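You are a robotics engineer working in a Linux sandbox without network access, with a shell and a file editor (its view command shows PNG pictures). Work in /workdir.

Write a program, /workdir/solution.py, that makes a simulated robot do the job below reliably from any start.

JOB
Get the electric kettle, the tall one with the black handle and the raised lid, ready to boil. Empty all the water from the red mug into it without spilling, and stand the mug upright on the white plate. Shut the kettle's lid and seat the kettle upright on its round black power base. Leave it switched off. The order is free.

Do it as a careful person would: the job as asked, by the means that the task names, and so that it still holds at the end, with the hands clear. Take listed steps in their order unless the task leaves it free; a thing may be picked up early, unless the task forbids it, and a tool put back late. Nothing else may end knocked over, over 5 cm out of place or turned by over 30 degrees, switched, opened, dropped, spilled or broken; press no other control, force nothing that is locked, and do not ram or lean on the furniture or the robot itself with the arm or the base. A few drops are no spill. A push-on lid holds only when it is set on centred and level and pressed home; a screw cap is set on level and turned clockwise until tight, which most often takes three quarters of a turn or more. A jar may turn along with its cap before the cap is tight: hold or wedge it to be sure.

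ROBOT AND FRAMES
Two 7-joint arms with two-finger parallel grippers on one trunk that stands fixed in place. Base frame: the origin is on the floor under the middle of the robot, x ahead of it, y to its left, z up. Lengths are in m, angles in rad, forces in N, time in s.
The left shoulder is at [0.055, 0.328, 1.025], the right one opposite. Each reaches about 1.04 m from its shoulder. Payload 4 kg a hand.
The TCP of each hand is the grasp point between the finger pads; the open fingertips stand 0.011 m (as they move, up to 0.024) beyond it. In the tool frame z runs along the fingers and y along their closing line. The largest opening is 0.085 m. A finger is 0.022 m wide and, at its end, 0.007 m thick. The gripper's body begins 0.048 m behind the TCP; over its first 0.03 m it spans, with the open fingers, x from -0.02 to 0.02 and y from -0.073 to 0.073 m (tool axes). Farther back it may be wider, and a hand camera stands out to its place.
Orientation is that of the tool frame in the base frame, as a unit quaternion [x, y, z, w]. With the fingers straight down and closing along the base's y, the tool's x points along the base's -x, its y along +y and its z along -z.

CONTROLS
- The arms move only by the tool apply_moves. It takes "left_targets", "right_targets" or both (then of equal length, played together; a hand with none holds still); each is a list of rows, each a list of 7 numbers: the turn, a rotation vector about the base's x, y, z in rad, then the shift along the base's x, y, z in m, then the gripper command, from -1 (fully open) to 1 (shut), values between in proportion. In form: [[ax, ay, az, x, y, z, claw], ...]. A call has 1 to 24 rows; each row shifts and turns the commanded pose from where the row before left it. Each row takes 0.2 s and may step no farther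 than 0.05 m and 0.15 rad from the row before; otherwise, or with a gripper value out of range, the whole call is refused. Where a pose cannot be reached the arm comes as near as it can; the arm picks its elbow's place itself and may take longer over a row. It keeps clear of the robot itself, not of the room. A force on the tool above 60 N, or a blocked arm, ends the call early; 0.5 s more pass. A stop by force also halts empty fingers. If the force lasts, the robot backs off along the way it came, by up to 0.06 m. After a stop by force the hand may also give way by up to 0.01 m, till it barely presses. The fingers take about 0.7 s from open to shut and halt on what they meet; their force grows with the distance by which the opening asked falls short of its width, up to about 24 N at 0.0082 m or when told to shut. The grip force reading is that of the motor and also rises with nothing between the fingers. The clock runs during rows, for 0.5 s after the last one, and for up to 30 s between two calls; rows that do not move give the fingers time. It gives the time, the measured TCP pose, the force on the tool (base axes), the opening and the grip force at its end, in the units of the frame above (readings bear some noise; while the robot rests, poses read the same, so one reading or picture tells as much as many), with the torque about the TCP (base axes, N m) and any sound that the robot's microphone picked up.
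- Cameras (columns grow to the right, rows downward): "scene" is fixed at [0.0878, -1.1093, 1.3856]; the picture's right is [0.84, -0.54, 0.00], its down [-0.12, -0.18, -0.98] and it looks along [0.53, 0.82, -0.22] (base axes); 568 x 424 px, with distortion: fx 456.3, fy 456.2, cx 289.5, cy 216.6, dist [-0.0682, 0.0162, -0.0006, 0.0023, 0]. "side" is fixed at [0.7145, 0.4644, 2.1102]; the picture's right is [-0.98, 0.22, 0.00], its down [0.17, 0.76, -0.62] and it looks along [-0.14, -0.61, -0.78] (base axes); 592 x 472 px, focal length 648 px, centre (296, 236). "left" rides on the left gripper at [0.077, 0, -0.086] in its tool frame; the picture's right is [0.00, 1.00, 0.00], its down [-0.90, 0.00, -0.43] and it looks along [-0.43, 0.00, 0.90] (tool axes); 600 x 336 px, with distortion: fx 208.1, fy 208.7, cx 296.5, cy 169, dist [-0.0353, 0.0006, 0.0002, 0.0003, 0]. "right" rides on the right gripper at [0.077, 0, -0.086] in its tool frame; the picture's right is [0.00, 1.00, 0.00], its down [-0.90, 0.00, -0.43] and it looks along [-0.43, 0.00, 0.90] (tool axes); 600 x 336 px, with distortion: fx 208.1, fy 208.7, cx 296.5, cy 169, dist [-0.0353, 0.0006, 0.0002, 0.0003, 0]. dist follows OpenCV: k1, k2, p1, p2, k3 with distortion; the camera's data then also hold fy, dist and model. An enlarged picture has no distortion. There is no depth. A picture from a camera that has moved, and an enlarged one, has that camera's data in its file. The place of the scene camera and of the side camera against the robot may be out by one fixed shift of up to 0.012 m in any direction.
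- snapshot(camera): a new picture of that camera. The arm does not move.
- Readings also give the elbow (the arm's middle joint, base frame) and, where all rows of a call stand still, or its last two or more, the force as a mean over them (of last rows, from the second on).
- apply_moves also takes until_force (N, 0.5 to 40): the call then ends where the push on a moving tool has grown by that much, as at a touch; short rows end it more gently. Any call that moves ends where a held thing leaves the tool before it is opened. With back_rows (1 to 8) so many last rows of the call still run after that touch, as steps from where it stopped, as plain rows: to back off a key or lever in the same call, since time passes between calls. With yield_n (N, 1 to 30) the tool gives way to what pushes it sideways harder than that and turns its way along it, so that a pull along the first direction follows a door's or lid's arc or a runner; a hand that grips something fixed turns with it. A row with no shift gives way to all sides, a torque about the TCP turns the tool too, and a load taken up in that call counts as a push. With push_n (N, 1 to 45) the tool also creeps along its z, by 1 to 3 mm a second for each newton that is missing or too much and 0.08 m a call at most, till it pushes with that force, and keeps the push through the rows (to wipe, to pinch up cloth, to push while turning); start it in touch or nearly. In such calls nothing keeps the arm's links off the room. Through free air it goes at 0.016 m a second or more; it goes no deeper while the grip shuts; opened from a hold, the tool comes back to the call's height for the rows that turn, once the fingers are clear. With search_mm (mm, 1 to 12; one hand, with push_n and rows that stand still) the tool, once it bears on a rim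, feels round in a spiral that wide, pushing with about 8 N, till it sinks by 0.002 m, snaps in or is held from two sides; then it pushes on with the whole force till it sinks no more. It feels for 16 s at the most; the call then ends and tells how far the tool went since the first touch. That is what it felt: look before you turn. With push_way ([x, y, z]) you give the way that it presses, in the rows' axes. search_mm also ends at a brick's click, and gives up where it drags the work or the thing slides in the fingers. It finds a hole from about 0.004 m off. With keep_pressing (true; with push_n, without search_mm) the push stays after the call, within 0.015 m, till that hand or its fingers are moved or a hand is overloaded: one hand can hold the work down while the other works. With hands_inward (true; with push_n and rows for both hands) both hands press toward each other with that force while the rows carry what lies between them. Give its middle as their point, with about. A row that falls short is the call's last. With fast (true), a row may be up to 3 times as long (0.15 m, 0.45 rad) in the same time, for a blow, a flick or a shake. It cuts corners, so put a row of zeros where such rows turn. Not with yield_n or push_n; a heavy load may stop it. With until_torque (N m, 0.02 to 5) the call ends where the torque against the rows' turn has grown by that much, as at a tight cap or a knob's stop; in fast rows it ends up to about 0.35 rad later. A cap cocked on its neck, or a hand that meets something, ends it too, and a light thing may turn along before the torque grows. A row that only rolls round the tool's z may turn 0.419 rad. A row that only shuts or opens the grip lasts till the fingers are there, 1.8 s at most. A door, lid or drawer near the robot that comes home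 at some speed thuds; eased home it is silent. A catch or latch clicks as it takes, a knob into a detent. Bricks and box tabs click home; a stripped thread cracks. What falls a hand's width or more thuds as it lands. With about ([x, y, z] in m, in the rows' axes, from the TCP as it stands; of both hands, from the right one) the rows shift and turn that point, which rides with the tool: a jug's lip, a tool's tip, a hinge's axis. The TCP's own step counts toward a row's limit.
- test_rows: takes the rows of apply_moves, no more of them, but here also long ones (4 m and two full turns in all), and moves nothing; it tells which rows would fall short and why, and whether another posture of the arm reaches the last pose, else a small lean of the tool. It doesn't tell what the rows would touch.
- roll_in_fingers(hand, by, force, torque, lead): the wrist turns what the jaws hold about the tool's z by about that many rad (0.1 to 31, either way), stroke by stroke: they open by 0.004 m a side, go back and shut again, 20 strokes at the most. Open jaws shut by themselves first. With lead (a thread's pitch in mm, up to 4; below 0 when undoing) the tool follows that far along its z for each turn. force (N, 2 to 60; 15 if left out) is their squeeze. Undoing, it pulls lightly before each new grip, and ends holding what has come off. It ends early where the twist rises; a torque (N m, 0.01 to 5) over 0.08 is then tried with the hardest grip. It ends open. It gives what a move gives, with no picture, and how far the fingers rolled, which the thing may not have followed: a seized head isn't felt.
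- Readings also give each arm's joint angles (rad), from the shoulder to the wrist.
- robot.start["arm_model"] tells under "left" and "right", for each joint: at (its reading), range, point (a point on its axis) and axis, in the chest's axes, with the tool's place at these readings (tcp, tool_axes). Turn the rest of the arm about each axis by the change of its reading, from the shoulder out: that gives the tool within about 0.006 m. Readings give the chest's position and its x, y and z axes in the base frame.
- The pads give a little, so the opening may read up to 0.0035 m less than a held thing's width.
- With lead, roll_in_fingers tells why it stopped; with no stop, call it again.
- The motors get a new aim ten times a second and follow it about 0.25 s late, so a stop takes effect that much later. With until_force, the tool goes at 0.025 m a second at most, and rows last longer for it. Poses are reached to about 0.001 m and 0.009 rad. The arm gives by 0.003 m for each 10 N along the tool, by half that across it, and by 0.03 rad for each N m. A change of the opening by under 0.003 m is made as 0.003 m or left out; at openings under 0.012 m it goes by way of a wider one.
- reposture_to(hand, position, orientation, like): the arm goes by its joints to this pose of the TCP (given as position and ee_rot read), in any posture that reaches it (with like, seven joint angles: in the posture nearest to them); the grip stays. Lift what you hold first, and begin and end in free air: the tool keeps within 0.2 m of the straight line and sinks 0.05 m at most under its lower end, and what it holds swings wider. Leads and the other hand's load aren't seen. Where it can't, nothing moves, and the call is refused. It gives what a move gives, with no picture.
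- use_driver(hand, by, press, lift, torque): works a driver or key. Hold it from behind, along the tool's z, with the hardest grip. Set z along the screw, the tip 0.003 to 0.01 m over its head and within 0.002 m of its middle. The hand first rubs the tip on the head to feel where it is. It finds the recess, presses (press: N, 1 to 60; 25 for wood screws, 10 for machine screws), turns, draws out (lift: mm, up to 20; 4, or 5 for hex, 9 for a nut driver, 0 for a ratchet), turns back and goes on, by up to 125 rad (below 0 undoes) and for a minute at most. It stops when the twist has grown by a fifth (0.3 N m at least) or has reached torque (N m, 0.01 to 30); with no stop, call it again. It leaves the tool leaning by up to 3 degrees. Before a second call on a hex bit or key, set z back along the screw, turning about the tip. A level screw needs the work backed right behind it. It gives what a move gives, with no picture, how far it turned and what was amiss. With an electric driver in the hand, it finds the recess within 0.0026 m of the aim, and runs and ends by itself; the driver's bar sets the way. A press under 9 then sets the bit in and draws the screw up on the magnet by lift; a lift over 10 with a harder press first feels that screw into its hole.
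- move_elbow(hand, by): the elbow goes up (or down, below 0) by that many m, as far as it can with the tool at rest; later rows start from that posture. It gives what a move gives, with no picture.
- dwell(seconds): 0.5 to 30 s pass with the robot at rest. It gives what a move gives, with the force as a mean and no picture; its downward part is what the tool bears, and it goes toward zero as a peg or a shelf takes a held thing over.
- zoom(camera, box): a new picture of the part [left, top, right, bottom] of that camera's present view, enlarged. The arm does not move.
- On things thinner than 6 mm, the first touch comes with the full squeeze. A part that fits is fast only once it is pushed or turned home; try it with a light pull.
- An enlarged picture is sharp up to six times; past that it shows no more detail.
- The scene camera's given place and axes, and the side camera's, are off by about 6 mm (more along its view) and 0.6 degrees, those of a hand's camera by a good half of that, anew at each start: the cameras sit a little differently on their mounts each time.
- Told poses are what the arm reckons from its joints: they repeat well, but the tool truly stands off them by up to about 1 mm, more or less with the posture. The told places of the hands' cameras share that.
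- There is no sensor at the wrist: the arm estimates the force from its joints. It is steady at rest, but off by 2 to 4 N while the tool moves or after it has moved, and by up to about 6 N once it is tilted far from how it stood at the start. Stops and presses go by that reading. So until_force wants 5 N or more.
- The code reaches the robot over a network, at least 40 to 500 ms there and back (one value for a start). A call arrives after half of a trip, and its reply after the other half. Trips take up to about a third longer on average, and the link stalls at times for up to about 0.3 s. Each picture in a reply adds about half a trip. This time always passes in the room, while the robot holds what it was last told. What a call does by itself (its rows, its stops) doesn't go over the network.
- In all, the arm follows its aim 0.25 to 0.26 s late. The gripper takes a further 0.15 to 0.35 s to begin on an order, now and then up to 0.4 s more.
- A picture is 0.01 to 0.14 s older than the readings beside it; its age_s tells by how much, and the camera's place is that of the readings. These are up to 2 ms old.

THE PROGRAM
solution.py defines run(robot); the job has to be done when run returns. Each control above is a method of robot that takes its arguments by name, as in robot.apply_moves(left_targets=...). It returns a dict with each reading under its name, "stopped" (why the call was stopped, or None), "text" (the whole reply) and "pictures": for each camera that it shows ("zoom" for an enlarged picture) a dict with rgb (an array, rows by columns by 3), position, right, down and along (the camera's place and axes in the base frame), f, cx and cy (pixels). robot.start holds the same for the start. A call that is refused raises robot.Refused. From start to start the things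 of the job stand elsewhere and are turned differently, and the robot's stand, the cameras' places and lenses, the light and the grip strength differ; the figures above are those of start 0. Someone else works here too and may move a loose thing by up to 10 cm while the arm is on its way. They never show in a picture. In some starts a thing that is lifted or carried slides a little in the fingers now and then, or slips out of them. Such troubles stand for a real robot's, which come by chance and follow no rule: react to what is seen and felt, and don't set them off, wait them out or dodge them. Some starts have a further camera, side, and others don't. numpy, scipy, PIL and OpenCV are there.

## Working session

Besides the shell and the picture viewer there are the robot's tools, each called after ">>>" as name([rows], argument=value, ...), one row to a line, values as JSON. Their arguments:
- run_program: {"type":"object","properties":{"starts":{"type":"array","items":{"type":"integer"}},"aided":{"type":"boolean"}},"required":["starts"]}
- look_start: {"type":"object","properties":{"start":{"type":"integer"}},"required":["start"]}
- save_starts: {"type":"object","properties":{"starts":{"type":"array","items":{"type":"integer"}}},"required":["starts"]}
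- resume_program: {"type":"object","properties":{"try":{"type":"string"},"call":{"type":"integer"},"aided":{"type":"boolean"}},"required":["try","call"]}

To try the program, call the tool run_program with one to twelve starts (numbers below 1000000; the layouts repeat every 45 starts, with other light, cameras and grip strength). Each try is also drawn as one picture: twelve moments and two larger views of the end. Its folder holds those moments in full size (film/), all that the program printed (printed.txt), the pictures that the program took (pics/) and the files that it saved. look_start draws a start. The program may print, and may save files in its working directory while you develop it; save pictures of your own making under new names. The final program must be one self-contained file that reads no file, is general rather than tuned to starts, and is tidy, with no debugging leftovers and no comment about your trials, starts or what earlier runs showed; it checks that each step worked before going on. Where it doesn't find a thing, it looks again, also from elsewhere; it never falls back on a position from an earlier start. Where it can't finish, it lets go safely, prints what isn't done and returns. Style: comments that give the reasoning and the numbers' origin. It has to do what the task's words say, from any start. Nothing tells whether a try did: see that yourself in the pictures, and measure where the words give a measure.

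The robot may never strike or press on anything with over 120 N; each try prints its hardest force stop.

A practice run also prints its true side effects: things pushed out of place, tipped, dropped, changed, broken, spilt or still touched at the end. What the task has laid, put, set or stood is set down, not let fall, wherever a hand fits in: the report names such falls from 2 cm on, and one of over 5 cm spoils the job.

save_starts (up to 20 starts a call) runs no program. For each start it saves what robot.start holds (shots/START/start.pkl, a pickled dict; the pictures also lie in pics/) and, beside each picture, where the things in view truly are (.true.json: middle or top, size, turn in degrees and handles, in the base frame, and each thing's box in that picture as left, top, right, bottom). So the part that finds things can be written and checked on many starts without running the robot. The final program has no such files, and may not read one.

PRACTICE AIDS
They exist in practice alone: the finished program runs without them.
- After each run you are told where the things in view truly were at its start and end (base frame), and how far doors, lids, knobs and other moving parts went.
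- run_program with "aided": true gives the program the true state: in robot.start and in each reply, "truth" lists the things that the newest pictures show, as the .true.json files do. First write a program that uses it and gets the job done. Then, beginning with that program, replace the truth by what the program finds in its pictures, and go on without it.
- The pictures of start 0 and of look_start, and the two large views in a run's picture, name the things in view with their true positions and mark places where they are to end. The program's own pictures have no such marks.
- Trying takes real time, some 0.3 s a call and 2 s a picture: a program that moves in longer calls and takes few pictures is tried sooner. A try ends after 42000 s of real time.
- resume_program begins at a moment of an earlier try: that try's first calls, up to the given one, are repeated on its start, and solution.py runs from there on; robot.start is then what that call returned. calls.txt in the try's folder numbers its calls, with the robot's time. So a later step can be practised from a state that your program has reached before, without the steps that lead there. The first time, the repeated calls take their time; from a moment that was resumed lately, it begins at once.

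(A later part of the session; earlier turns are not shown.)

```bash
cd /workdir; cat src/c_arm.py
```

```text
# ---------------------------------------------------------------- the arms

OPEN = 0.085
WRIST = 0.31  # from the TCP back to the wrist's centre


def fingertip(gap):
    """How far the fingertips stand beyond the TCP; they swing forward as they close."""
    return np.interp(gap, [0, 0.025, 0.047, 0.07, OPEN], [0.0245, 0.024, 0.021, 0.016, 0.011])


def hand_hull(gap):
    """Spheres (x, y, z, radius) in the tool frame that cover the hand, measured on side views."""
    tip, half = fingertip(gap), gap / 2
    x, y, z = choices([-0.005, 0.005], [-1, 1], [0.006, 0.018, 0.030])
    parts = [spheres(np.column_stack([x, y * (half + 0.0065), tip - z]), 0.0065)]
    x, y = choices([-0.006, 0.006], [-1, 1])
    knuckle, root = np.array([half + 0.015, tip - 0.051]), np.array([0.046 + 0.12 * gap, -0.072])
    for across, back in (knuckle, (knuckle + root) / 2, root):
        parts.append(spheres(np.column_stack([x, y * across, np.full(4, back)]), 0.013))
    x, y = choices([-0.012, 0, 0.012], [-0.014, 0, 0.014])
    return np.vstack(parts + [
        spheres(np.column_stack([x, y, np.full(9, -0.058)]), 0.010),  # palm
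        spheres([[0, 0, -0.085]], 0.030),
        spheres([[0, 0, z] for z in (-0.115, -0.15, -0.19, -0.23, -0.27)], 0.042),
        spheres([[0, 0, -WRIST]], 0.055),
        spheres([[0.079, 0, -0.095], [-0.043, 0, -0.088], [-0.043, 0, -0.108]], 0.021),  # camera, its weight
        spheres([[0.053, y, -0.152] for y in (-0.03, 0, 0.03)], 0.021)])  # the wrist's own camera housing


class Chain:
    """One arm's kinematics, for many postures at once."""

    def __init__(self, start, side):
        model = start["arm_model"][side]
        chest = pose(start["chest position"])
        chest[:3, :3] = np.transpose(start["chest axes"])
        tool = pose(model["tcp"], Rotation.from_matrix(np.transpose(model["tool_axes"])).as_rotvec())
        self.tool = chest @ tool
        self.rest = np.array(model["at"])
        # The robot drops its elbow rather than turn a joint on past 2.8 rad.
        self.low, self.high = np.clip(np.transpose(model["range"]), -2.8, 2.8)
        self.points = apply(chest, np.array(model["point"]))
        self.axes = unit(np.array(model["axis"]) @ chest[:3, :3].T)
        self.cross = np.cross(np.eye(3), self.axes[:, None])
        self.shoulder = self.points[1]

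    def forward(self, angles):
        """The tool's poses, and the joints' places and axes, for n x 7 angles."""
        count, change = len(angles), angles - self.rest
        turn, shift = np.tile(np.eye(3), (count, 1, 1)), np.zeros((count, 3))
        points, axes = np.empty((count, 7, 3)), np.empty((count, 7, 3))
        for i, cross in enumerate(self.cross):
            points[:, i], axes[:, i] = turn @ self.points[i] + shift, turn @ self.axes[i]
            angle = change[:, i, None, None]
            turn = turn @ (np.eye(3) + np.sin(angle) * cross + (1 - np.cos(angle)) * (cross @ cross))
            shift = points[:, i] - turn @ self.points[i]
        moved = np.tile(np.eye(4), (count, 1, 1))
        moved[:, :3, :3], moved[:, :3, 3] = turn, shift
        return moved @ self.tool, points, axes

    def solve(self, angles, goal, rounds):
        """Damped least squares. The spare freedom keeps the elbow up and the joints off their ends."""
        middle, half = (self.high + self.low) / 2, (self.high - self.low) / 2
        for left in range(rounds, -1, -1):
            tool, points, axes = self.forward(angles)
            twist = np.cross(tool[:, :3, :3], goal[..., :3, :3], axis=-2).sum(-1) / 2
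            error = np.hstack([origin(goal) - origin(tool), WRIST * twist])
            if not left:
                flipped = np.einsum("...ij,...ij", tool[:, :3, :3], goal[..., :3, :3]) < 1
                return angles, norm(error) + flipped
            jacobian = np.concatenate([np.cross(axes, origin(tool)[:, None] - points), WRIST * axes], 2)
            rise = np.cross(axes, points[:, 3:4] - points)[..., 2] * (np.arange(7) < 3)
            wish = (0.5 * rise - 0.4 * ((angles - middle) / half) ** 7) * (left > 2)
            error -= np.einsum("nij,ni->nj", jacobian, wish)
            weights = np.linalg.solve(np.swapaxes(jacobian, 1, 2) @ jacobian + 1e-4 * np.eye(6), error[..., None])
            step = (jacobian @ weights)[..., 0] + wish
            step *= np.minimum(1, 0.4 / (np.abs(step).max(1, keepdims=True) + 1e-9))
            angles = np.clip(angles + step, self.low, self.high)

    def seeds(self, goals):
        """Two first guesses for each goal: elbow up, the wrist bent to either side."""
        wrists = [(1.2, 1, -1.2), (-1.2, 1, 1.2)]
        angles = np.tile([[0, 0.2, 0, 1.5, *wrist] for wrist in wrists], (len(goals), 1, 1))
        toward = bearing(origin(backed(goals, WRIST)) - self.shoulder)
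        angles[..., 0] = (toward * np.sign(self.axes[0, 2]))[:, None]
        return angles.reshape(-1, 7)

    def postures(self, goal):
        """The postures for one pose, the least twisted first."""
        angles, error = self.solve(self.seeds(goal[None]), goal, 40)
        return angles[np.argsort(norm(angles) + 1000 * error)]

    def follow(self, angles, paths):
        """Postures along n paths, and each path's least distance to a joint's end (-1: not followed)."""
        postures, slack = [], np.full(len(paths), np.inf)
        for i in range(paths.shape[1]):
            before = angles
            angles, error = self.solve(angles, paths[:, i], 5 if i else 25)
            # Near a singular posture the joints race; such a path is as bad as one out of reach.
            lost = (error > 0.004) | ((np.abs(angles - before).max(1) > 0.9) & (i > 0))
            # The elbow's last 0.35 rad before it is straight add under 0.012 m of reach.
            ends = np.minimum(np.minimum(angles - self.low, self.high - angles).min(1), angles[:, 3] - 0.35)
            slack = np.where(lost, -1, np.minimum(slack, ends))
            postures.append(angles)
        return np.stack(postures, 1), slack

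    def links(self, angles):
        """Centres of spheres of 0.055 m along the upper arm's outer half and the forearm."""
        joints = self.forward(angles.reshape(-1, 7))[1]
        part = np.linspace(0, 1, 5)[:, None]
        pieces = [joints[:, None, a] + part * (joints[:, None, b] - joints[:, None, a]) for a, b in ((2, 3), (3, 5))]
        return np.concatenate(pieces, 1).reshape(angles.shape[:-1] + (10, 3))


class Arm:
    """One arm: its last readings and its elementary moves."""

    def __init__(self, robot, side):
        self.robot, self.side = robot, side
        self.chain = Chain(robot.start, side)
        self.claw = -1.0
        self.load = None  # the thing held, and its pose in the tool frame
        self.hold = None
        self.read(robot.start)

    def read(self, reply):
        def reading(name):
            return np.array(reply[f"{self.side}_{name}"], float)

        self.pose = pose(reading("position"), Rotation.from_quat(reading("ee_rot")).as_rotvec())
        self.angles, self.force = reading("joint angles"), reading("ft_force")
        self.gap = float(reading("finger_gap"))
        self.text = reply["text"]
        if self.load:
            self.load.pose = self.pose @ self.hold
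        return reply

    def hull(self):
        hand = hand_hull(self.gap)
        return np.vstack([np.column_stack([apply(self.pose, hand[:, :3]), hand[:, 3]]),
                          spheres(self.chain.links(self.angles), 0.055)])

    def distance(self, points):
        nearest = np.inf
        for sphere in self.hull():
            if sphere[3] > 0.02:
                nearest = np.minimum(nearest, norm(points - sphere[:3]) - sphere[3])
        # The fingers, taken as one ball.
        return np.minimum(nearest, norm(points - origin(backed(self.pose, 0.035))) - 0.07)

    def rows(self, path, step, turn):
        """Rows of even speed from the present pose through the poses of a path."""
        keys = np.concatenate([self.pose[None], np.reshape(path, (-1, 4, 4))])
        turns = turn_between(keys[:-1], keys[1:])
        spans = np.maximum(norm(np.diff(origin(keys), axis=0)) / step, norm(turns) / turn) + 1e-6
        run = np.r_[0, np.cumsum(spans)]
        # The speed rises and falls over two rows, so that water and loads stay calm.
        speed = np.ones(int(np.ceil(run[-1])) + 2)
        speed[[0, -1]] = 0.35
        at = np.cumsum(speed) * run[-1] / speed.sum()
        leg = np.clip(np.searchsorted(run, at) - 1, 0, len(spans) - 1)
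        part = ((at - run[leg]) / spans[leg])[:, None]
        poses = pose(turn=turns[leg] * part) @ keys[leg]
        poses[:, :3, 3] = origin(keys[leg]) + part * (origin(keys[leg + 1]) - origin(keys[leg]))
        return self.steps(poses)

    def steps(self, poses):
        poses = np.concatenate([self.pose[None], poses])
        moves = np.hstack([turn_between(poses[:-1], poses[1:]), np.diff(origin(poses), axis=0)])
        return [[*map(float, move), self.claw] for move in moves]

    def play(self, rows, **options):
        """Runs rows; returns why the arm stopped early, or None."""
        for part in np.array_split(np.arange(len(rows)), -(-len(rows) // 24)):
            targets = {f"{self.side}_targets": [rows[i] for i in part]}
            reply = self.read(self.robot.apply_moves(**targets, **options))
            if reply["stopped"]:
                return reply["stopped"]
        return None

    def move(self, path, step=0.03, turn=0.1, **options):
        return self.play(self.rows(path, step, turn), **options)

    def at(self, goal):
        return norm(origin(goal) - origin(self.pose)) < 0.008 and norm(turn_between(self.pose, goal)) < 0.06

    def set_gap(self, gap):
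        self.claw = float(np.clip(1 - 2 * gap / OPEN, -1, 1))
        self.play([[0.0] * 6 + [self.claw]])

    def rest(self, seconds):
        self.read(self.robot.dwell(seconds=seconds))

    def can_follow(self, path):
        """The robot's own verdict on a path from here, since it picks its elbow itself."""
        picked = path[np.unique(np.linspace(0, len(path) - 1, 24).round().astype(int))]
        reply = self.robot.test_rows(**{f"{self.side}_targets": self.steps(picked)})
        return "would fall short" not in reply["text"]

    def reposture(self, angles, goal=None):
        goal = self.chain.forward(angles[None])[0][0] if goal is None else goal
        try:
            self.read(self.robot.reposture_to(
                hand=self.side, position=origin(goal).tolist(), like=angles.tolist(),
                orientation=Rotation.from_matrix(goal[:3, :3]).as_quat().tolist()))
        except self.robot.Refused:
            return False
        return self.at(goal)
```

```bash
cd /workdir; cat src/d_plan.py
```

```text
# ---------------------------------------------------------------- planning

# A stretch of each of n candidate moves: the tool's poses (n x m), the opening, the thing carried
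# with its n poses in the tool frame, and the things that may come nearer than usual, and how near.
Leg = namedtuple("Leg", "path gap load near", defaults=(None, {}))
Plan = namedtuple("Plan", "cost arm paths angles gap")
# Ways to hold a thing: its n poses in the tool frame with their costs, and the openings before and on it.
Grasps = namedtuple("Grasps", "thing holds costs gap width")

ROOM, EASE = 0.012, 0.04  # the least clearance allowed, and the one past which more is worth nothing
TOUCH = -1.0  # the clearance allowed to a thing that is meant to be touched
BACK = 0.1  # from this far back the hand goes in for a grasp
HIGH = 1.33  # the raised lid ends at 1.24, and a change of posture may sink the tool by 0.05


def raised(arm, tool):
    """The tool taken up above all things, and drawn in as far as the arm needs to get there."""
    lift = np.maximum(HIGH - origin(tool)[..., 2], 0)[..., None] * UP
    wrist = origin(backed(tool, WRIST)) + lift - arm.chain.shoulder
    span = np.sqrt(np.maximum(0.66 ** 2 - wrist[..., 2] ** 2, 0.3 ** 2))
    excess = np.maximum(norm(wrist[..., :2]) - span, 0)
    return shifted(tool, lift - excess[..., None] * heading(bearing(wrist)))


def approach(arm, grasps):
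    """Down from above, then in along the fingers."""
    grasp = grasps.thing.pose @ inverse(grasps.holds)
    ready = backed(grasp, BACK)
    return [Leg(route([raised(arm, ready), ready], [4]), grasps.gap),
            Leg(line(ready, grasp, 8), grasps.gap, None, {grasps.thing: -0.001})]


def retreat(arm, grasp, gap, thing):
    ready = backed(grasp, BACK)
    return [Leg(route([grasp, ready, raised(arm, ready)], [4, 4])[:, 1:], gap, None, {thing: TOUCH})]


def spread(legs, index):
    """Legs repeated so that each candidate can go on in several ways."""
    return [leg._replace(path=leg.path[index], load=leg.load and (leg.load[0], leg.load[1][index])) for leg in legs]


class Planner:
    """Makes candidates for each step and ranks those that the arm can follow without touching."""

    def __init__(self, arms, mug, kettle, plate, base):
        self.arms, self.things = arms, (mug, kettle, plate, base)
        self.mug, self.kettle, self.plate, self.base = self.things

    def stray(self, centres, radii):
        """How deep spheres dip into unknown space.

        Only the room between the robot and the things is known to be free. Beyond it stand walls
        and appliances, taken to be up to 0.35 m tall.
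        """
        edge = [thing.place + circle(thing.RADIUS + thing.AROUND, 0, 16) for thing in self.things]
        outline = ConvexHull(np.vstack(edge + [[[0, 0.7, 0], [0, -0.7, 0]]])[:, :2]).equations
        outside = (centres[..., :2] @ outline[:, :2].T + outline[:, 2]).max(-1)
        return np.maximum(np.minimum(outside, COUNTER + 0.35 - centres[..., 2]) + radii, 0)

    def judge(self, arm, centres, radii, near):
        """The cost of spheres along each of n paths: infinite if they come too near to anything."""
        spare = np.full(centres.shape[:-1], np.inf)
        radii, tight = np.broadcast_to(radii, spare.shape), np.zeros(spare.shape, bool)
        for thing in self.things:
            if near.get(thing) != TOUCH:
                close = norm(centres - thing.place - thing.HEIGHT / 2 * UP) < thing.REACH + EASE + radii
                room = thing.distance(centres[close]) - radii[close]
                tight[close] |= room < near.get(thing, ROOM)
                if thing not in near:
                    spare[close] = np.minimum(spare[close], room)
        for other in self.arms:
            if other is not arm:
                big = radii > 0.03
                tight[big] |= other.distance(centres[big]) - radii[big] < 0.04
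        cost = 25 * np.maximum(EASE - spare.min((1, 2)), 0) + 25 * self.stray(centres, radii).max((1, 2))
        return np.where(tight.any((1, 2)), np.inf, cost)

    def weigh(self, arm, legs, cost):
        """Adds to the costs what the hand and its load meet along the legs."""
        cost = cost.copy()
        for leg in legs:
            wrist = origin(backed(leg.path, WRIST))
            span = norm(wrist - arm.chain.shoulder)
            # The arm folds to 0.25 m and stretches to 0.735 m; the trunk stands behind x = 0.1.
            cost[((span < 0.26) | (span > 0.725) | (wrist[..., 0] < 0.12)).any(1)] = np.inf
        worst = np.zeros(len(cost))
        for leg in legs:
            hand, near = hand_hull(leg.gap), {**leg.near, **({leg.load[0]: TOUCH} if leg.load else {})}
            alive = np.flatnonzero(np.isfinite(cost + worst))
            for part in np.array_split(alive, len(alive) // 200 + 1) if len(alive) else []:
                centres = apply(leg.path[part], hand[:, :3])
                added = self.judge(arm, centres, hand[:, 3], near)
                added[(centres[..., 2] - hand[:, 3]).min((1, 2)) < COUNTER + 0.02] = np.inf
                if leg.load:
                    hull, frames = leg.load[0].hull(), leg.path[part] @ leg.load[1][part, None]
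                    added = np.maximum(added, self.judge(arm, apply(frames, hull[:, :3]), hull[:, 3], near))
                worst[part] = np.maximum(worst[part], added)
        return cost + worst

    def rank(self, arm, legs, cost, from_here=False):
        """The best plans among candidates, best first; from_here keeps the arm's present posture."""
        cost = self.weigh(arm, legs, cost)
        order = np.argsort(cost)[:np.isfinite(cost).sum()]
        found = []
        for first in range(0, min(len(order), 480), 60):
            picked = order[first:first + 60]
            if len(found) >= 6 and cost[picked[0]] > found[0].cost:
                break
            paths = np.concatenate([leg.path[picked] for leg in legs], 1)
            if from_here:
                seeds = np.tile(arm.angles, (len(picked), 1))
            else:
                seeds = arm.chain.seeds(paths[:, 0])
                picked, paths = np.repeat(picked, 2), np.repeat(paths, 2, 0)
            postures, slack = arm.chain.follow(seeds, paths)
            carried = {leg.load[0]: TOUCH for leg in legs if leg.load}
            for i in np.flatnonzero(slack > 0.05):
                total = cost[picked[i]] + 4 * max(0.4 - slack[i], 0)
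                links = arm.chain.links(postures[i:i + 1])
                # An elbow that hangs out to the side sweeps over what stands beside the robot.
                total += self.judge(arm, links, 0.055, carried)[0] + 20 * max(1.33 - links[..., 4, 2].min(), 0)
                if np.isfinite(total):
                    found.append(Plan(total, arm, [leg.path[picked[i]] for leg in legs], postures[i, 0], legs[0].gap))
            found.sort(key=lambda plan: plan.cost)
        return found

    def fetch(self, arm, grasps, uses):
        """Plans that take a thing and go on with one of the moves that uses(arm, tool, hold) offers."""
        legs = approach(arm, grasps)
        keep = np.flatnonzero(np.isfinite(self.weigh(arm, legs, grasps.costs)))
        if not len(keep):
            return []
        index, more, added = uses(arm, legs[-1].path[keep, -1], grasps.holds[keep])
        return self.rank(arm, spread(legs, keep[index]) + more, grasps.costs[keep[index]] + added)

    def go_on(self, arm, uses):
        """The same for a thing that is held already."""
        return self.rank(arm, *uses(arm, arm.pose[None], arm.hold[None])[1:], from_here=True)

    # Both vessels are taken by the upright part of the handle, from the side, with one finger
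    # through the loop. The jaws then close in the plane in which the weight tries to tip them and
    # hold by their shape, and the hand stays far from the water. It comes in a little from the
    # outside, which keeps its knuckle off the wall.

    def by_handle(self, thing):
        side, pitch = choices([-1, 1], np.array(thing.PITCHES) * DEG)
        tool = backed(aimed(thing.GRIP, side * thing.SKEW, pitch), thing.SHORT)
        return Grasps(thing, inverse(tool), 1.5 * np.abs(pitch - thing.PITCHES[0] * DEG), thing.GAP, thing.WIDTH)

    def by_body(self):
        """Across the mug's top from any side but those where a finger would meet the handle."""
        azimuth, pitch = choices(np.r_[-50:51:10, 130:231:10] * DEG, np.array([40, 55, 70, 85]) * DEG)
        tool = backed(aimed([0, 0, Mug.HEIGHT - 0.02], azimuth, pitch), 0.002)
        costs = np.abs(np.sin(azimuth)) + 0.5 * np.abs(pitch - 55 * DEG)
        return Grasps(self.mug, inverse(tool), costs, OPEN, 2 * Mug.RADIUS)

    def swivels(self, grasps, turns, costs):
        """Turning a thing where it stands, by one of the given angles."""
        def uses(arm, tool, hold):
            index, pick = choices(np.arange(len(tool)), np.arange(len(turns)))
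            turning = standing([0, 0, 0], np.outer(turns[pick], np.linspace(0, 1, 9)[1:]))
            path = grasps.thing.pose @ turning @ inverse(hold[index])[:, None]
            near = {self.base: TOUCH, self.plate: TOUCH}
            legs = [Leg(path, grasps.width, (grasps.thing, hold[index]), near)]
            return index, legs + retreat(arm, path[:, -1], grasps.gap, grasps.thing), costs[pick]
        return uses

    def pours(self, arm, tool, hold):
        """The mug goes up, to the kettle, and through the tilt, over the lip opposite its handle."""
        index, yaw, side, extra, detour = choices(
            np.arange(len(tool)), np.arange(-180, 180, 15) * DEG, np.array([0, -20, 20, -40, 40]) * DEG,
            [0, 0.015, 0.035], [0.05, 0.13])
        tool, hold = tool[index], hold[index]
        mug = tool @ hold
        way = -heading(yaw + side)
        tilts = np.linspace(0, 110 * DEG, 9)
        # The lip stays as low as the mug's wall allows over the kettle's rim, 0.04 m behind it, and
        # short of the middle by the 0.012 m that the water flies on.
        height = 0.02 + np.maximum(np.minimum(Mug.HEIGHT * np.cos(tilts), 0.048 / np.tan(tilts + 1e-6)), 0)
        mouth = apply(self.kettle.pose, Kettle.HEIGHT * UP[None])
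        lip = (mouth - 0.012 * way + extra[:, None] * UP)[:, None] + height[:, None] * UP
        from_lip = standing(-Mug.RADIUS * way - Mug.HEIGHT * UP, yaw)
        tilting = pose(lip, np.cross(UP, way)[:, None] * tilts[:, None]) @ from_lip[:, None]
        beside = shifted(tilting[:, 0], -detour[:, None] * way)
        lifted = standing(origin(mug) * [1, 1, 0] + origin(beside) * UP, yaw_of(mug))
        grip, load = inverse(hold)[:, None], (self.mug, hold)
        legs = [Leg(route([mug, lifted], [4]) @ grip, Mug.WIDTH, load, {self.plate: TOUCH, self.kettle: 0.005}),
                Leg(route([lifted, beside, tilting[:, 0]], [7, 2])[:, 1:] @ grip, Mug.WIDTH, load),
                Leg(tilting[:, 1:] @ grip, Mug.WIDTH, load, {self.kettle: 0.009})]
        return index, legs, 40 * extra + 0.2 * np.abs(wrap(yaw - yaw_of(mug))) + 1.2 * np.abs(side) + detour

    def put_downs(self, spot):
        """The mug goes to a spot, and the hand away."""
        def uses(arm, tool, hold):
            index, yaw = choices(np.arange(len(tool)), np.arange(-180, 180, 10) * DEG)
            tool, hold = tool[index], hold[index]
            mug, down = tool @ hold, standing(spot, yaw)
            level = np.maximum(origin(mug)[:, 2:], spot[2] + 0.035) * UP
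            lifted, over = (standing(origin(at) * [1, 1, 0] + level, yaw_of(at)) for at in (mug, down))
            grip, load = inverse(hold)[:, None], (self.mug, hold)
            near = {self.plate: TOUCH, self.kettle: 0.005}
            legs = [Leg(route([mug, lifted, over], [1, 8]) @ grip, Mug.WIDTH, load, near),
                    Leg(line(over, down, 4) @ grip, Mug.WIDTH, load, {self.plate: TOUCH})]
            # A handle that points at the power base would stand in the kettle's way.
            toward = np.maximum(np.cos(yaw - bearing(self.base.place - spot)), 0)
            cost = 0.2 * np.abs(wrap(yaw - yaw_of(mug))) + 0.3 * toward
            return index, legs + retreat(arm, down @ grip[:, 0], Mug.GAP, self.mug), cost
        return uses

    def carries(self, arm, tool, hold):
        """The kettle goes to its base, low over the worktop where there is room, and the hand away."""
        index, yaw, bow, height = choices(
            np.arange(len(tool)), np.arange(-180, 180, 10) * DEG, [0, 0.06, 0.12, -0.1], [0.045, 0.135])
        tool, hold = tool[index], hold[index]
        kettle = tool @ hold
        seated = self.base.seat() @ standing([0, 0, 0], yaw)
        level = np.maximum(COUNTER + height, origin(seated)[:, 2] + 0.022)[:, None]
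        lifted, over = (standing(origin(at) * [1, 1, 0] + level * UP, yaw_of(at)) for at in (kettle, seated))
        aside = np.cross(UP, unit(origin(over) - origin(lifted)))
        middle = shifted(line(lifted, over, 2)[:, 0], bow[:, None] * aside)
        grip, load = inverse(hold)[:, None], (self.kettle, hold)
        near = {self.base: TOUCH, self.plate: TOUCH}
        legs = [Leg(route([kettle, lifted], [1]) @ grip, Kettle.WIDTH, load, {**near, self.mug: 0.004}),
                Leg(route([lifted, middle, over], [6, 6])[:, 1:] @ grip, Kettle.WIDTH, load, {self.base: TOUCH}),
                Leg(line(over, seated, 1) @ grip, Kettle.WIDTH, load, near)]
        legs += retreat(arm, seated @ grip[:, 0], Kettle.GAP, self.kettle)
        return index, legs, 2 * np.abs(bow) + 20 * (height - 0.045) + 0.1 * np.abs(wrap(yaw - yaw_of(kettle)))

    # The lid falls shut once it is pushed a little way, and latches when its knob is pressed.

    def nudge(self, arm):
        kettle = self.kettle
        azimuth, pitch = choices(np.arange(-120, 121, 15) * DEG, np.array([25, 40, 55]) * DEG)
        way = -kettle.pose[:3, 0]
        edge = apply(kettle.pose @ kettle.lid_frame(), np.array([[-0.02, 0, 0]]))[0]
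        touch = backed(aimed(edge, azimuth, pitch), fingertip(0) - 0.005)
        ready, past = shifted(touch, -0.065 * way), shifted(touch, 0.03 * way)
        legs = [Leg(route([raised(arm, ready), ready], [4]), 0), Leg(line(ready, past, 4), 0, None, {kettle: TOUCH}),
                Leg(line(past, raised(arm, past), 2), 0, None, {kettle: TOUCH})]
        return self.rank(arm, legs, 0.5 * (1 - np.cos(azimuth - bearing(way))) + np.abs(pitch - 40 * DEG))

    def press(self, arm):
        kettle = self.kettle
        azimuth, pitch = choices(np.arange(-120, 121, 15) * DEG, np.array([35, 45, 55, 65]) * DEG)
        knob = apply(kettle.pose @ kettle.lid_frame(), Kettle.KNOB[None])[0]
        touch = backed(aimed(knob + 0.007 * UP, azimuth, pitch), fingertip(0) - 0.003)
        ready = shifted(touch, 0.035 * UP)
        legs = [Leg(route([raised(arm, ready), ready], [2]), 0), Leg(line(ready, touch, 2), 0, None, {kettle: TOUCH}),
                Leg(line(touch, raised(arm, ready), 2), 0, None, {kettle: TOUCH})]
        return self.rank(arm, legs, np.abs(pitch - 60 * DEG))
```

```bash
cd /workdir; cat src/e_camera.py src/f_fit.py
```

```text
# ---------------------------------------------------------------- the cameras

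class View:
    """One picture, with the camera's told pose and the spheres that cover the arms at that time."""

    def __init__(self, camera, picture, blockers):
        self.camera, self.blockers = camera, blockers
        axes = np.transpose([picture[axis] for axis in ("right", "down", "along")])
        self.told = pose(picture["position"], Rotation.from_matrix(axes).as_rotvec())
        self.focal = np.array([picture["f"], picture.get("fy", picture["f"])])
        self.centre = np.array([picture["cx"], picture["cy"]])
        self.distortion = picture.get("dist", np.zeros(5))
        self.rgb = np.asarray(picture["rgb"], np.float32)
        self.size = np.array(self.rgb.shape[1::-1])

    @property
    def pose(self):
        return self.told @ pose(self.camera.error[:3], self.camera.error[3:])

    def project(self, points, frame=None):
        """Pixels of points in the base frame; points behind the camera land far outside."""
        frame = self.pose if frame is None else frame
        local = (points - origin(frame)) @ frame[:3, :3]
        x, y = np.moveaxis(np.clip(local[..., :2] / np.maximum(local[..., 2:], 1e-6), -2.2, 2.2), -1, 0)
        k1, k2, p1, p2, k3 = self.distortion
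        r2 = x * x + y * y
        gain = 1 + r2 * (k1 + r2 * (k2 + r2 * k3))
        bent = [x * gain + 2 * p1 * x * y + p2 * (r2 + 2 * x * x), y * gain + p1 * (r2 + 2 * y * y) + 2 * p2 * x * y]
        return self.centre + self.focal * np.stack(bent, -1)

    def contains(self, pixels, margin=2):
        return ((pixels > margin) & (pixels < self.size - 1 - margin)).all(-1)

    def colours(self, points):
        """The picture's colours at a table of points."""
        pixels = self.project(points).astype(np.float32)
        return cv2.remap(self.rgb, pixels, None, cv2.INTER_LINEAR, borderMode=cv2.BORDER_REPLICATE)


def unblocked(points, eye, blockers):
    """Which points the eye sees past the spheres; those that hold the eye itself do not count."""
    centres, radii = blockers[:, :3] - eye, blockers[:, 3]
    rays = unit(points - eye)
    along = np.clip(rays @ centres.T, 0, norm(points - eye)[:, None])
    hit = norm(centres) ** 2 - 2 * along * (rays @ centres.T) + along ** 2 < (radii + 0.002) ** 2
    return ~(hit & (norm(centres) > radii + 0.01)).any(1)


class Camera:
    """A camera on a hand or in the room, with the error of its told pose as far as that is known."""

    def __init__(self, robot, name, arms):
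        self.robot, self.name, self.arms = robot, name, arms
        self.arm = next((arm for arm in arms if arm.side == name), None)
        self.error = np.zeros(6)  # a shift and a turn, in its own axes
        # The spreads of that error are those that the robot's description gives.
        self.spread = np.array([2, 2, 4, 5, 5, 5] if self.arm else [9, 9, 12, 10, 10, 10]) / 1000
        self.trusted = self.arm is not None
        self.first = View(self, robot.start["pictures"][name], np.zeros((0, 4)))
        self.mount = inverse(self.arm.pose) @ self.first.told if self.arm else self.first.told

    @property
    def pose(self):
        told = self.arm.pose @ self.mount if self.arm else self.mount
        return told @ pose(self.error[:3], self.error[3:])

    def blockers(self):
        return np.vstack([arm.hull() for arm in self.arms])

    def wide(self):
        return View(self, self.robot.snapshot(camera=self.name)["pictures"][self.name], self.blockers())

    def close_up(self, points, margin):
        """An enlarged picture of these points and of a margin round them."""
        frame, size = self.pose, self.first.size
        pixels = self.first.project(points, frame)
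        margin = margin * self.first.focal / norm(points - origin(frame)).min()
        low, high = np.maximum(pixels.min(0) - margin, 0), np.minimum(pixels.max(0) + margin, size)
        half = size / 2 * np.clip(((high - low) / size).max(), 1 / 6, 1)  # past six times it shows no more
        middle = np.clip((low + high) / 2, half, size - half)
        box = np.rint(np.r_[middle - half, middle + half]).astype(int).tolist()
        return View(self, self.robot.zoom(camera=self.name, box=box)["pictures"]["zoom"], self.blockers())


# ---------------------------------------------------------------- fitting shapes to pictures

DEPTHS = np.cumsum(np.linspace(0.003, 0.014, 32))  # where a ray is probed, out to 0.27 m
SLOTS = np.arange(-24, 25)  # the places at which a picture is read across an edge


def visible_edges(thing, things, eye, blockers):
    """A thing's edges that show from a place: points, the way across them in the picture, cues."""
    rows = placed(thing.edges(apply(inverse(thing.pose), eye[None])[0]), thing.pose)
    rows = rows[unblocked(rows[:, :3], eye, blockers)]
    points, rays = rows[:, :3], unit(eye - rows[:, :3])
    across = np.cross(rows[:, 3:6], rays)
    end_on = norm(across) < 0.3
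    across = unit(across) * np.sign(np.einsum("ij,ij->i", across, rows[:, 6:9]))[:, None]
    probes = rays[:, None] * np.minimum(DEPTHS, norm(eye - points)[:, None])[..., None]
    sunk = np.minimum(thing.distance(points), 0) - 0.0012  # the solid is a little fuller than the thing
    shown = ~end_on & (thing.distance(points[:, None] + probes).min(1) > sunk)
    outline = shown & (rows[:, 10] > 0)
    beside = (points + 0.003 * across)[outline, None] + rays[outline, None] * np.r_[DEPTHS[:18], -DEPTHS[:18]][:, None]
    shown[outline] = thing.distance(beside).min(1) > 0
    for other in things:
        if other is not thing and other.pose is not None:
            nearest = np.einsum("ij,ij->i", other.middle - points, rays)[:, None]
            near = shown & (norm(points + nearest * rays - other.middle) < other.REACH)
            depths = np.clip(nearest + np.linspace(-1, 1, 48) * other.REACH, 0.01, norm(eye - points)[:, None])
            shown[near] = other.distance(points[near, None] + rays[near, None] * depths[near, :, None]).min(1) > 0.001
    return points[shown], across[shown], rows[shown, 9].astype(int)


class Scan:
    """How strongly a picture shows an edge at each distance across each expected edge of a thing."""

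    def __init__(self, view, thing, things, reach):
        self.view, self.thing = view, thing
        eye = origin(view.pose)
        points, across, cues = visible_edges(thing, things, eye, view.blockers)
        inside = view.contains(view.project(points), 4)
        self.points, self.across, self.cues = points[inside], across[inside], cues[inside]
        self.pixel = norm(view.project(self.points + 0.001 * self.across) - view.project(self.points)) ** -1 * 0.001
        self.step = np.maximum(0.6 * self.pixel, reach / 20)
        self.strength = np.zeros((len(self.points), len(SLOTS) - 2))
        if len(self.points):
            ladder = self.points[:, None] + (self.across * self.step[:, None])[:, None] * SLOTS[:, None]
            # Three readings side by side average out the worktop's speckle.
            along = 0.0015 * unit(np.cross(self.across, eye - self.points))[:, None]
            colours = sum(view.colours(ladder + side * along) for side in (-1, 0, 1)) / 3
            change = colours[:, 2:] - colours[:, :-2]
            change /= 25 + cv2.blur(colours.mean(2), (17, 1))[:, 1:-1, None]
            signed = np.einsum("nsc,nc->ns", change, CUES[self.cues])
            self.strength = np.where((self.cues == ANY)[:, None], norm(change) / 2, np.maximum(signed, 0))

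    def slopes(self, pivot):
        """How far each edge moves across itself with a shift, and a turn about the pivot."""
        return np.hstack([self.across, np.cross(self.points - pivot, self.across)])

    def peaks(self, reach):
        """For each edge the likeliest offset, and how clearly (0 to 1) an edge shows there."""
        left, middle, right = self.strength[:, :-2], self.strength[:, 1:-1], self.strength[:, 2:]
        offsets = SLOTS[2:-2] * self.step[:, None]
        clear = np.where((middle >= left) & (middle > right), middle ** 2 / (middle ** 2 + 0.1 ** 2), 0)
        merit = np.sqrt(middle) * clear * np.exp(-0.5 * (offsets / (reach + self.pixel[:, None])) ** 2)
        best = np.arange(len(merit)), merit.argmax(1)
        vertex = (right - left)[best] / (4 * middle - 2 * left - 2 * right + 1e-9)[best]
        return offsets[best] + np.clip(vertex, -0.5, 0.5) * self.step, clear[best]


def twisted(frame, pivot, twist):
    return shifted(turned(frame, pivot, twist[3:]), twist[:3])


def search(sightings, things, pivot, spread, tries=1000):
    """The twist, within about the given spreads, that lays most edges on seen ones, and its score."""
    reach = min(2 * (spread[:3].max() + 0.07 * spread[3:].max()), 0.035)
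    scans = [Scan(view, thing, things, reach) for view, thing in sightings]
    slopes = np.vstack([scan.slopes(pivot) / scan.step[:, None] for scan in scans]).astype(np.float32)
    if len(slopes) < 10:
        return np.zeros(6), 0
    strength = np.vstack([scan.strength for scan in scans])
    votes = strength ** 2 / (strength ** 2 + 0.15 ** 2)
    votes = np.pad(votes - votes.mean(1, keepdims=True), ((0, 0), (1, 1)))
    random, best = np.random.default_rng(0), np.zeros((1, 6))
    for size, blur in ((1, 2.0), (0.4, 1.4), (0.2, 1.0), (0.1, 0.7)):
        table = cv2.GaussianBlur(votes, (13, 1), blur)
        twists = best[random.integers(len(best), size=tries)] + size * spread * random.standard_normal((tries, 6))
        twists[:len(best)] = best
        slots = np.clip(twists.astype(np.float32) @ slopes.T + 0.5 - SLOTS[0], 0, len(SLOTS) - 1).astype(int)
        scores = table[np.arange(len(table)), slots].mean(1) - 0.002 * norm(twists / spread) ** 2
        best = twists[np.argsort(-scores)[:12]]
    return best[0], scores.max() * len(table)


def refine(sightings, things, priors, cameras=(), reaches=(0.004, 0.002, 0.001, 0.001)):
    """Moves things, and the given cameras, till the edges match in all sightings (view, thing).

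    priors holds for each thing to be moved where it is expected, a pivot, and the spreads of a
    twist about it. Returns each sighting's scan with its edges' agreement (0 to 1), and each
    thing's remaining uncertainty.
    """
    slots = {item: slice(6 * i, 6 * i + 6) for i, item in enumerate([*priors, *cameras])}
    spreads = np.concatenate([prior.spread for prior in priors.values()] + [camera.spread for camera in cameras])
    for reach in reaches:
        state = np.concatenate([prior.twist_to(thing.pose) for thing, prior in priors.items()]
                               + [camera.error for camera in cameras])
        scans = [Scan(view, thing, things, 2 * reach) for view, thing in sightings]
        slopes = [np.zeros((len(scan.points), len(spreads))) for scan in scans]
        for scan, table in zip(scans, slopes):
            if scan.thing in slots:
                table[:, slots[scan.thing]] = scan.slopes(priors[scan.thing].pivot)
            if scan.view.camera in slots:
                frame = scan.view.pose
                table[:, slots[scan.view.camera]] = -scan.slopes(origin(frame)) @ np.kron(np.eye(2), frame[:3, :3])
        slopes, pixel = np.vstack(slopes), np.concatenate([scan.pixel for scan in scans])
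        offsets, clear = np.hstack([scan.peaks(reach) for scan in scans])
        # Neighbouring edges share their errors, so each counts as if it were four times as rough.
        noise, step = 0.0003 + 0.5 * pixel, np.zeros(len(spreads))
        for tolerance in (reach, reach / 2, reach / 2):
            agreement = clear / (1 + ((offsets - slopes @ step) / (tolerance + pixel)) ** 2) ** 2
            weighted = slopes.T * agreement / (4 * noise) ** 2
            information = weighted @ slopes + np.diag(spreads ** -2.0)
            step = np.linalg.solve(information, weighted @ offsets - state / spreads ** 2)
        for thing, prior in priors.items():
            thing.pose = twisted(thing.pose, prior.pivot, step[slots[thing]])
        for camera in cameras:
            camera.error = camera.error + step[slots[camera]]
    near = np.abs(offsets - slopes @ step) < 0.001 + pixel
    for scan, part in zip(scans, np.split(np.arange(len(near)), np.cumsum([len(scan.points) for scan in scans]))):
        scan.agreement, scan.residual = (clear * near)[part], (offsets - slopes @ step)[part]
    doubt = np.sqrt(np.diag(np.linalg.inv(information)))
    return scans, {thing: doubt[slots[thing]] for thing in priors}


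class Prior(namedtuple("Prior", "pose pivot spread")):
    def twist_to(self, frame):
        moved = apply(frame @ inverse(self.pose), self.pivot[None])[0]
        return np.r_[moved - self.pivot, turn_between(self.pose, frame)]
```

```bash
cd /workdir; cat src/g_eyes.py
```

```text
# ---------------------------------------------------------------- finding the things

# The part of the worktop that is searched: all that the right hand can reach.
CELL = 0.003
GRID = np.stack(np.meshgrid(np.arange(0.25, 1.15, CELL), np.arange(-1.05, 0.45, CELL), COUNTER, indexing="ij"), -1)[:, :, 0]


def mark_votes(view, height, rings, colour):
    """For each place on the worktop, how well a thing's round top shows there, and how much of it could."""
    points = GRID + height * UP
    coarse = points[2::5, 2::5]
    free = unblocked(coarse.reshape(-1, 3), origin(view.pose), view.blockers).reshape(coarse.shape[:2])
    seen = view.contains(view.project(points)) & np.kron(free, np.ones((5, 5), bool))
    colours = view.colours(points)
    grey = colours.mean(2)
    cells = int(1.4 * rings[0][0] / CELL)
    x, y = np.mgrid[-cells:cells + 1, -cells:cells + 1] * CELL
    radii, votes = np.hypot(x, y) + 1e-9, 0
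    for radius, cue in rings:
        slopes = np.gradient(cv2.GaussianBlur(colours @ CUES[cue], (3, 3), 0.5)) / (12 + cv2.blur(grey, (7, 7)) / 2)
        slopes *= seen / (np.hypot(*slopes) + 0.1)
        band = np.exp(-0.5 * ((radii - radius) / 0.002) ** 2)
        band /= band.sum()
        votes = votes + sum(cv2.filter2D(slope, -1, band * way / radii) for slope, way in zip(slopes, (x, y)))
    # Light and dark count against the picture's own middle grey. The mug's red lies round its white inside.
    light = grey / np.median(view.rgb.mean(2)) - 1
    tint = {RED: 8 * (colours[..., 0] / (3 * grey + 10) - 0.47), WHITE: light, DARK: -2 * light}[colour]
    patch, gain = (radii < 1.4 * rings[0][0], 6) if colour == RED else (radii < 0.9 * rings[0][0], 1)
    fill = np.minimum(gain * cv2.filter2D(np.clip(tint, 0, 1) * seen, -1, patch / patch.sum()), 1)
    return cv2.dilate(votes * (0.15 + fill), np.ones((3, 3))), cv2.filter2D(seen.astype(float), -1, band)


def likely_places(votes):
    """The three places that the summed votes of some views favour, the likeliest first."""
    score, places = votes[0] / (1 + votes[1]), []
    for _ in range(3):
        places.append(GRID[np.unravel_index(score.argmax(), score.shape)])
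        score[norm(GRID - places[-1]) < 0.04] = -1
    return places


def spreads(across, up=1e-4, tilt=1e-4, yaw=1e-4):
    return np.array([across, across, up, tilt, tilt, yaw])


def agreement(scans):
    """The share of the expected edges that the pictures show, and how many were expected."""
    values = np.concatenate([scan.agreement for scan in scans] + [[]])
    return values.sum() / max(len(values), 1), len(values)


class Eyes:
    """Keeps the things' poses up to date."""

    SURE = 0.42  # a true fit finds over half of its edges, a false one under a third

    def __init__(self, robot, arms, things):
        self.arms, self.things = arms, things
        self.mug, self.kettle, self.plate, self.base = things
        self.cameras = [Camera(robot, name, arms) for name in robot.start["pictures"]]
        self.hands = {camera.arm: camera for camera in self.cameras if camera.arm}
        self.fingers = [(camera.first, Fingers(arm)) for arm, camera in self.hands.items()]
        refine(self.fingers, [], {}, list(self.hands.values()), (0.005, 0.003, 0.0015, 0.001))
        self.calibrated = False
        self.votes, self.sightings = {}, {}

    def trusted(self):
        return [camera for camera in self.cameras if camera.trusted]

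    def close_ups(self, thing, cameras, margin):
        """Enlarged pictures of a thing from those cameras that see enough of it."""
        sightings = []
        for camera in cameras:
            points = visible_edges(thing, self.things, origin(camera.pose), camera.blockers())[0]
            points = points[camera.first.contains(camera.first.project(points, camera.pose))]
            if len(points) >= 25:
                sightings.append((camera.close_up(points, margin), thing))
        return sightings

    def prior(self, thing):
        """How freely a standing thing may lie: the base may rest on its cord, a vessel on either dish."""
        propped = thing is self.base or thing is not self.plate and any(
            norm((thing.place - dish.place)[:2]) < dish.RADIUS + thing.RADIUS - 0.005 for dish in (self.plate, self.base))
        if propped:
            return Prior(thing.pose, thing.place, spreads(0.01, 0.005, 0.07, 0.2))
        place = thing.place * [1, 1, 0] + COUNTER * UP
        return Prior(standing(place, yaw_of(thing.pose)), place, spreads(0.01, 0.0005, 0.003, 0.2))

    def shift(self, thing, sightings, pivot, spread, tries=1000):
        twist, score = search(sightings, self.things, pivot, spread, tries)
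        thing.pose = twisted(thing.pose, pivot, twist)
        return score

    def spin(self, thing, sightings):
        """Tries the handle at every side; the present side is kept unless another is clearly better."""
        before, tried = thing.pose, []
        for turn in np.arange(18) * 20 * DEG:
            thing.pose = before @ standing([0, 0, 0], turn)
            score = self.shift(thing, sightings, thing.place, spreads(0.003, yaw=0.12), 100)
            tried.append((score + 8 * (turn == 0), thing.pose))
        thing.pose = max(tried, key=lambda pair: pair[0])[1]

    def settle(self, thing, sightings, spin=False):
        """Fits a standing thing that is within about 0.03 m of its pose; says whether it is there."""
        for _ in range(3):
            prior = self.prior(thing)
            thing.pose = prior.pose
            self.shift(thing, sightings, prior.pivot, np.minimum(prior.spread, spreads(0.008, 1, 1, 0.08)))
            if norm(thing.place - prior.pivot) < 0.006:
                break
        if spin and thing.HANDLE is not None:
            self.spin(thing, sightings)
        share, count = agreement(refine(sightings, self.things, {thing: self.prior(thing)})[0])
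        return share > self.SURE and count > 40

    def follow(self, arm, sightings):
        """Fits a held thing, which may have slid, or sagged about the grip; says whether it is there."""
        thing, grip, best = arm.load, origin(arm.pose), (0, None)
        expected = arm.pose @ arm.hold
        for sag in np.array([0, 12, 24, -12]) * DEG:
            thing.pose = turned(expected, grip, -sag * expected[:3, 1])
            for spread in (spreads(0.004, 0.006, 0.08, 0.1), spreads(0.002, 0.002, 0.04, 0.04)):
                self.shift(thing, sightings, grip, spread)
            prior = Prior(expected, grip, spreads(0.004, 0.008, 0.15, 0.15))
            share, _ = agreement(refine(sightings, self.things, {thing: prior})[0])
            best = max(best, (share, thing.pose), key=lambda pair: pair[0])
            if share > self.SURE + 0.15:
                break
        thing.pose = best[1] if best[0] > self.SURE else expected
        arm.hold = inverse(arm.pose) @ thing.pose
        return best[0] > self.SURE

    def look(self, thing, spin=False):
        """Updates a thing's pose from where the cameras are; says whether the thing was seen."""
        sightings = self.close_ups(thing, self.trusted(), 0.035)
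        for arm in self.arms:
            if arm.load is thing:
                return bool(sightings) and self.follow(arm, sightings)
        before = thing.pose
        if sightings and self.settle(thing, sightings, spin):
            return True
        self.hunt([thing])
        self.glance(self.trusted())
        if self.identify(thing):
            return True
        thing.pose = before
        return False

    def lid_raised(self):
        """Looks whether the kettle's lid is up or down, by which of the two has more edges to show."""
        kettle, found = self.kettle, {}
        kettle.lid = Kettle.RAISED
        sightings = self.close_ups(kettle, self.trusted(), 0.035)
        for kettle.lid in (Kettle.RAISED, 0):
            scans = [Scan(view, kettle, self.things, 0.004) for view, _ in sightings]
            found[kettle.lid] = sum((clear * (np.abs(offsets) < 0.003) - 0.4).sum()
                                    for offsets, clear in (scan.peaks(0.002) for scan in scans))
        kettle.lid = max(found, key=found.get)
        return kettle.lid > 0

    # A hunt gathers votes over several views, and close-ups of the favourite places.

    def hunt(self, things):
        self.votes = {thing: 0 for thing in things}
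        self.sightings = {thing: [] for thing in things}

    def glance(self, cameras):
        for view in [camera.wide() for camera in cameras]:
            for thing in self.votes:
                self.votes[thing] = self.votes[thing] + np.array(mark_votes(view, *thing.MARK))
        for thing, votes in self.votes.items():
            thing.pose = standing(likely_places(votes)[0])
        for thing in self.votes:
            self.sightings[thing] += self.close_ups(thing, cameras, 0.06)

    def identify(self, thing):
        """Whether one of the favourite places holds the thing."""
        for rank, place in enumerate(likely_places(self.votes[thing])):
            thing.pose = standing(place)
            sightings = self.close_ups(thing, self.trusted(), 0.06) if rank else self.sightings[thing]
            if sightings:
                self.shift(thing, sightings, place, spreads(0.012))
                if self.settle(thing, sightings, spin=True):
                    return True
        return False

    def calibrate(self):
        """Moves cameras and things till all views agree; then takes in the room's cameras too."""
        for thing, sightings in self.sightings.items():
            self.shift(thing, sightings, thing.place, spreads(0.012))
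            if thing is self.kettle:
                self.spin(thing, sightings)
        sightings = sum(self.sightings.values(), self.fingers)
        refine(sightings, self.things, {thing: self.prior(thing) for thing in self.things},
               list(self.hands.values()), (0.006, 0.004, 0.002, 0.001, 0.001))
        for camera in self.cameras:
            if not camera.arm:
                self.enlist(camera)

    def enlist(self, camera):
        """Finds a room camera's error from the things, whose poses the hands' cameras have given."""
        sightings = [pair for thing in self.things for pair in self.close_ups(thing, [camera], 0.06)]
        if len(sightings) < 3:
            return
        pivot = np.mean([thing.place for thing in self.things], 0)
        twist, _ = search(sightings, self.things, pivot, np.array([0.013] * 3 + [0.008] * 3), 2000)
        seen_from = inverse(camera.mount) @ inverse(twisted(np.eye(4), pivot, twist)) @ camera.pose
        camera.error = np.r_[origin(seen_from), turn_between(np.eye(4), seen_from)]
        scans, _ = refine(sightings, self.things, {}, [camera], (0.004, 0.002, 0.001, 0.001))
        camera.trusted = agreement(scans)[0] > self.SURE
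        for view, thing in sightings if camera.trusted else []:
            self.sightings[thing].append((view, thing))
```

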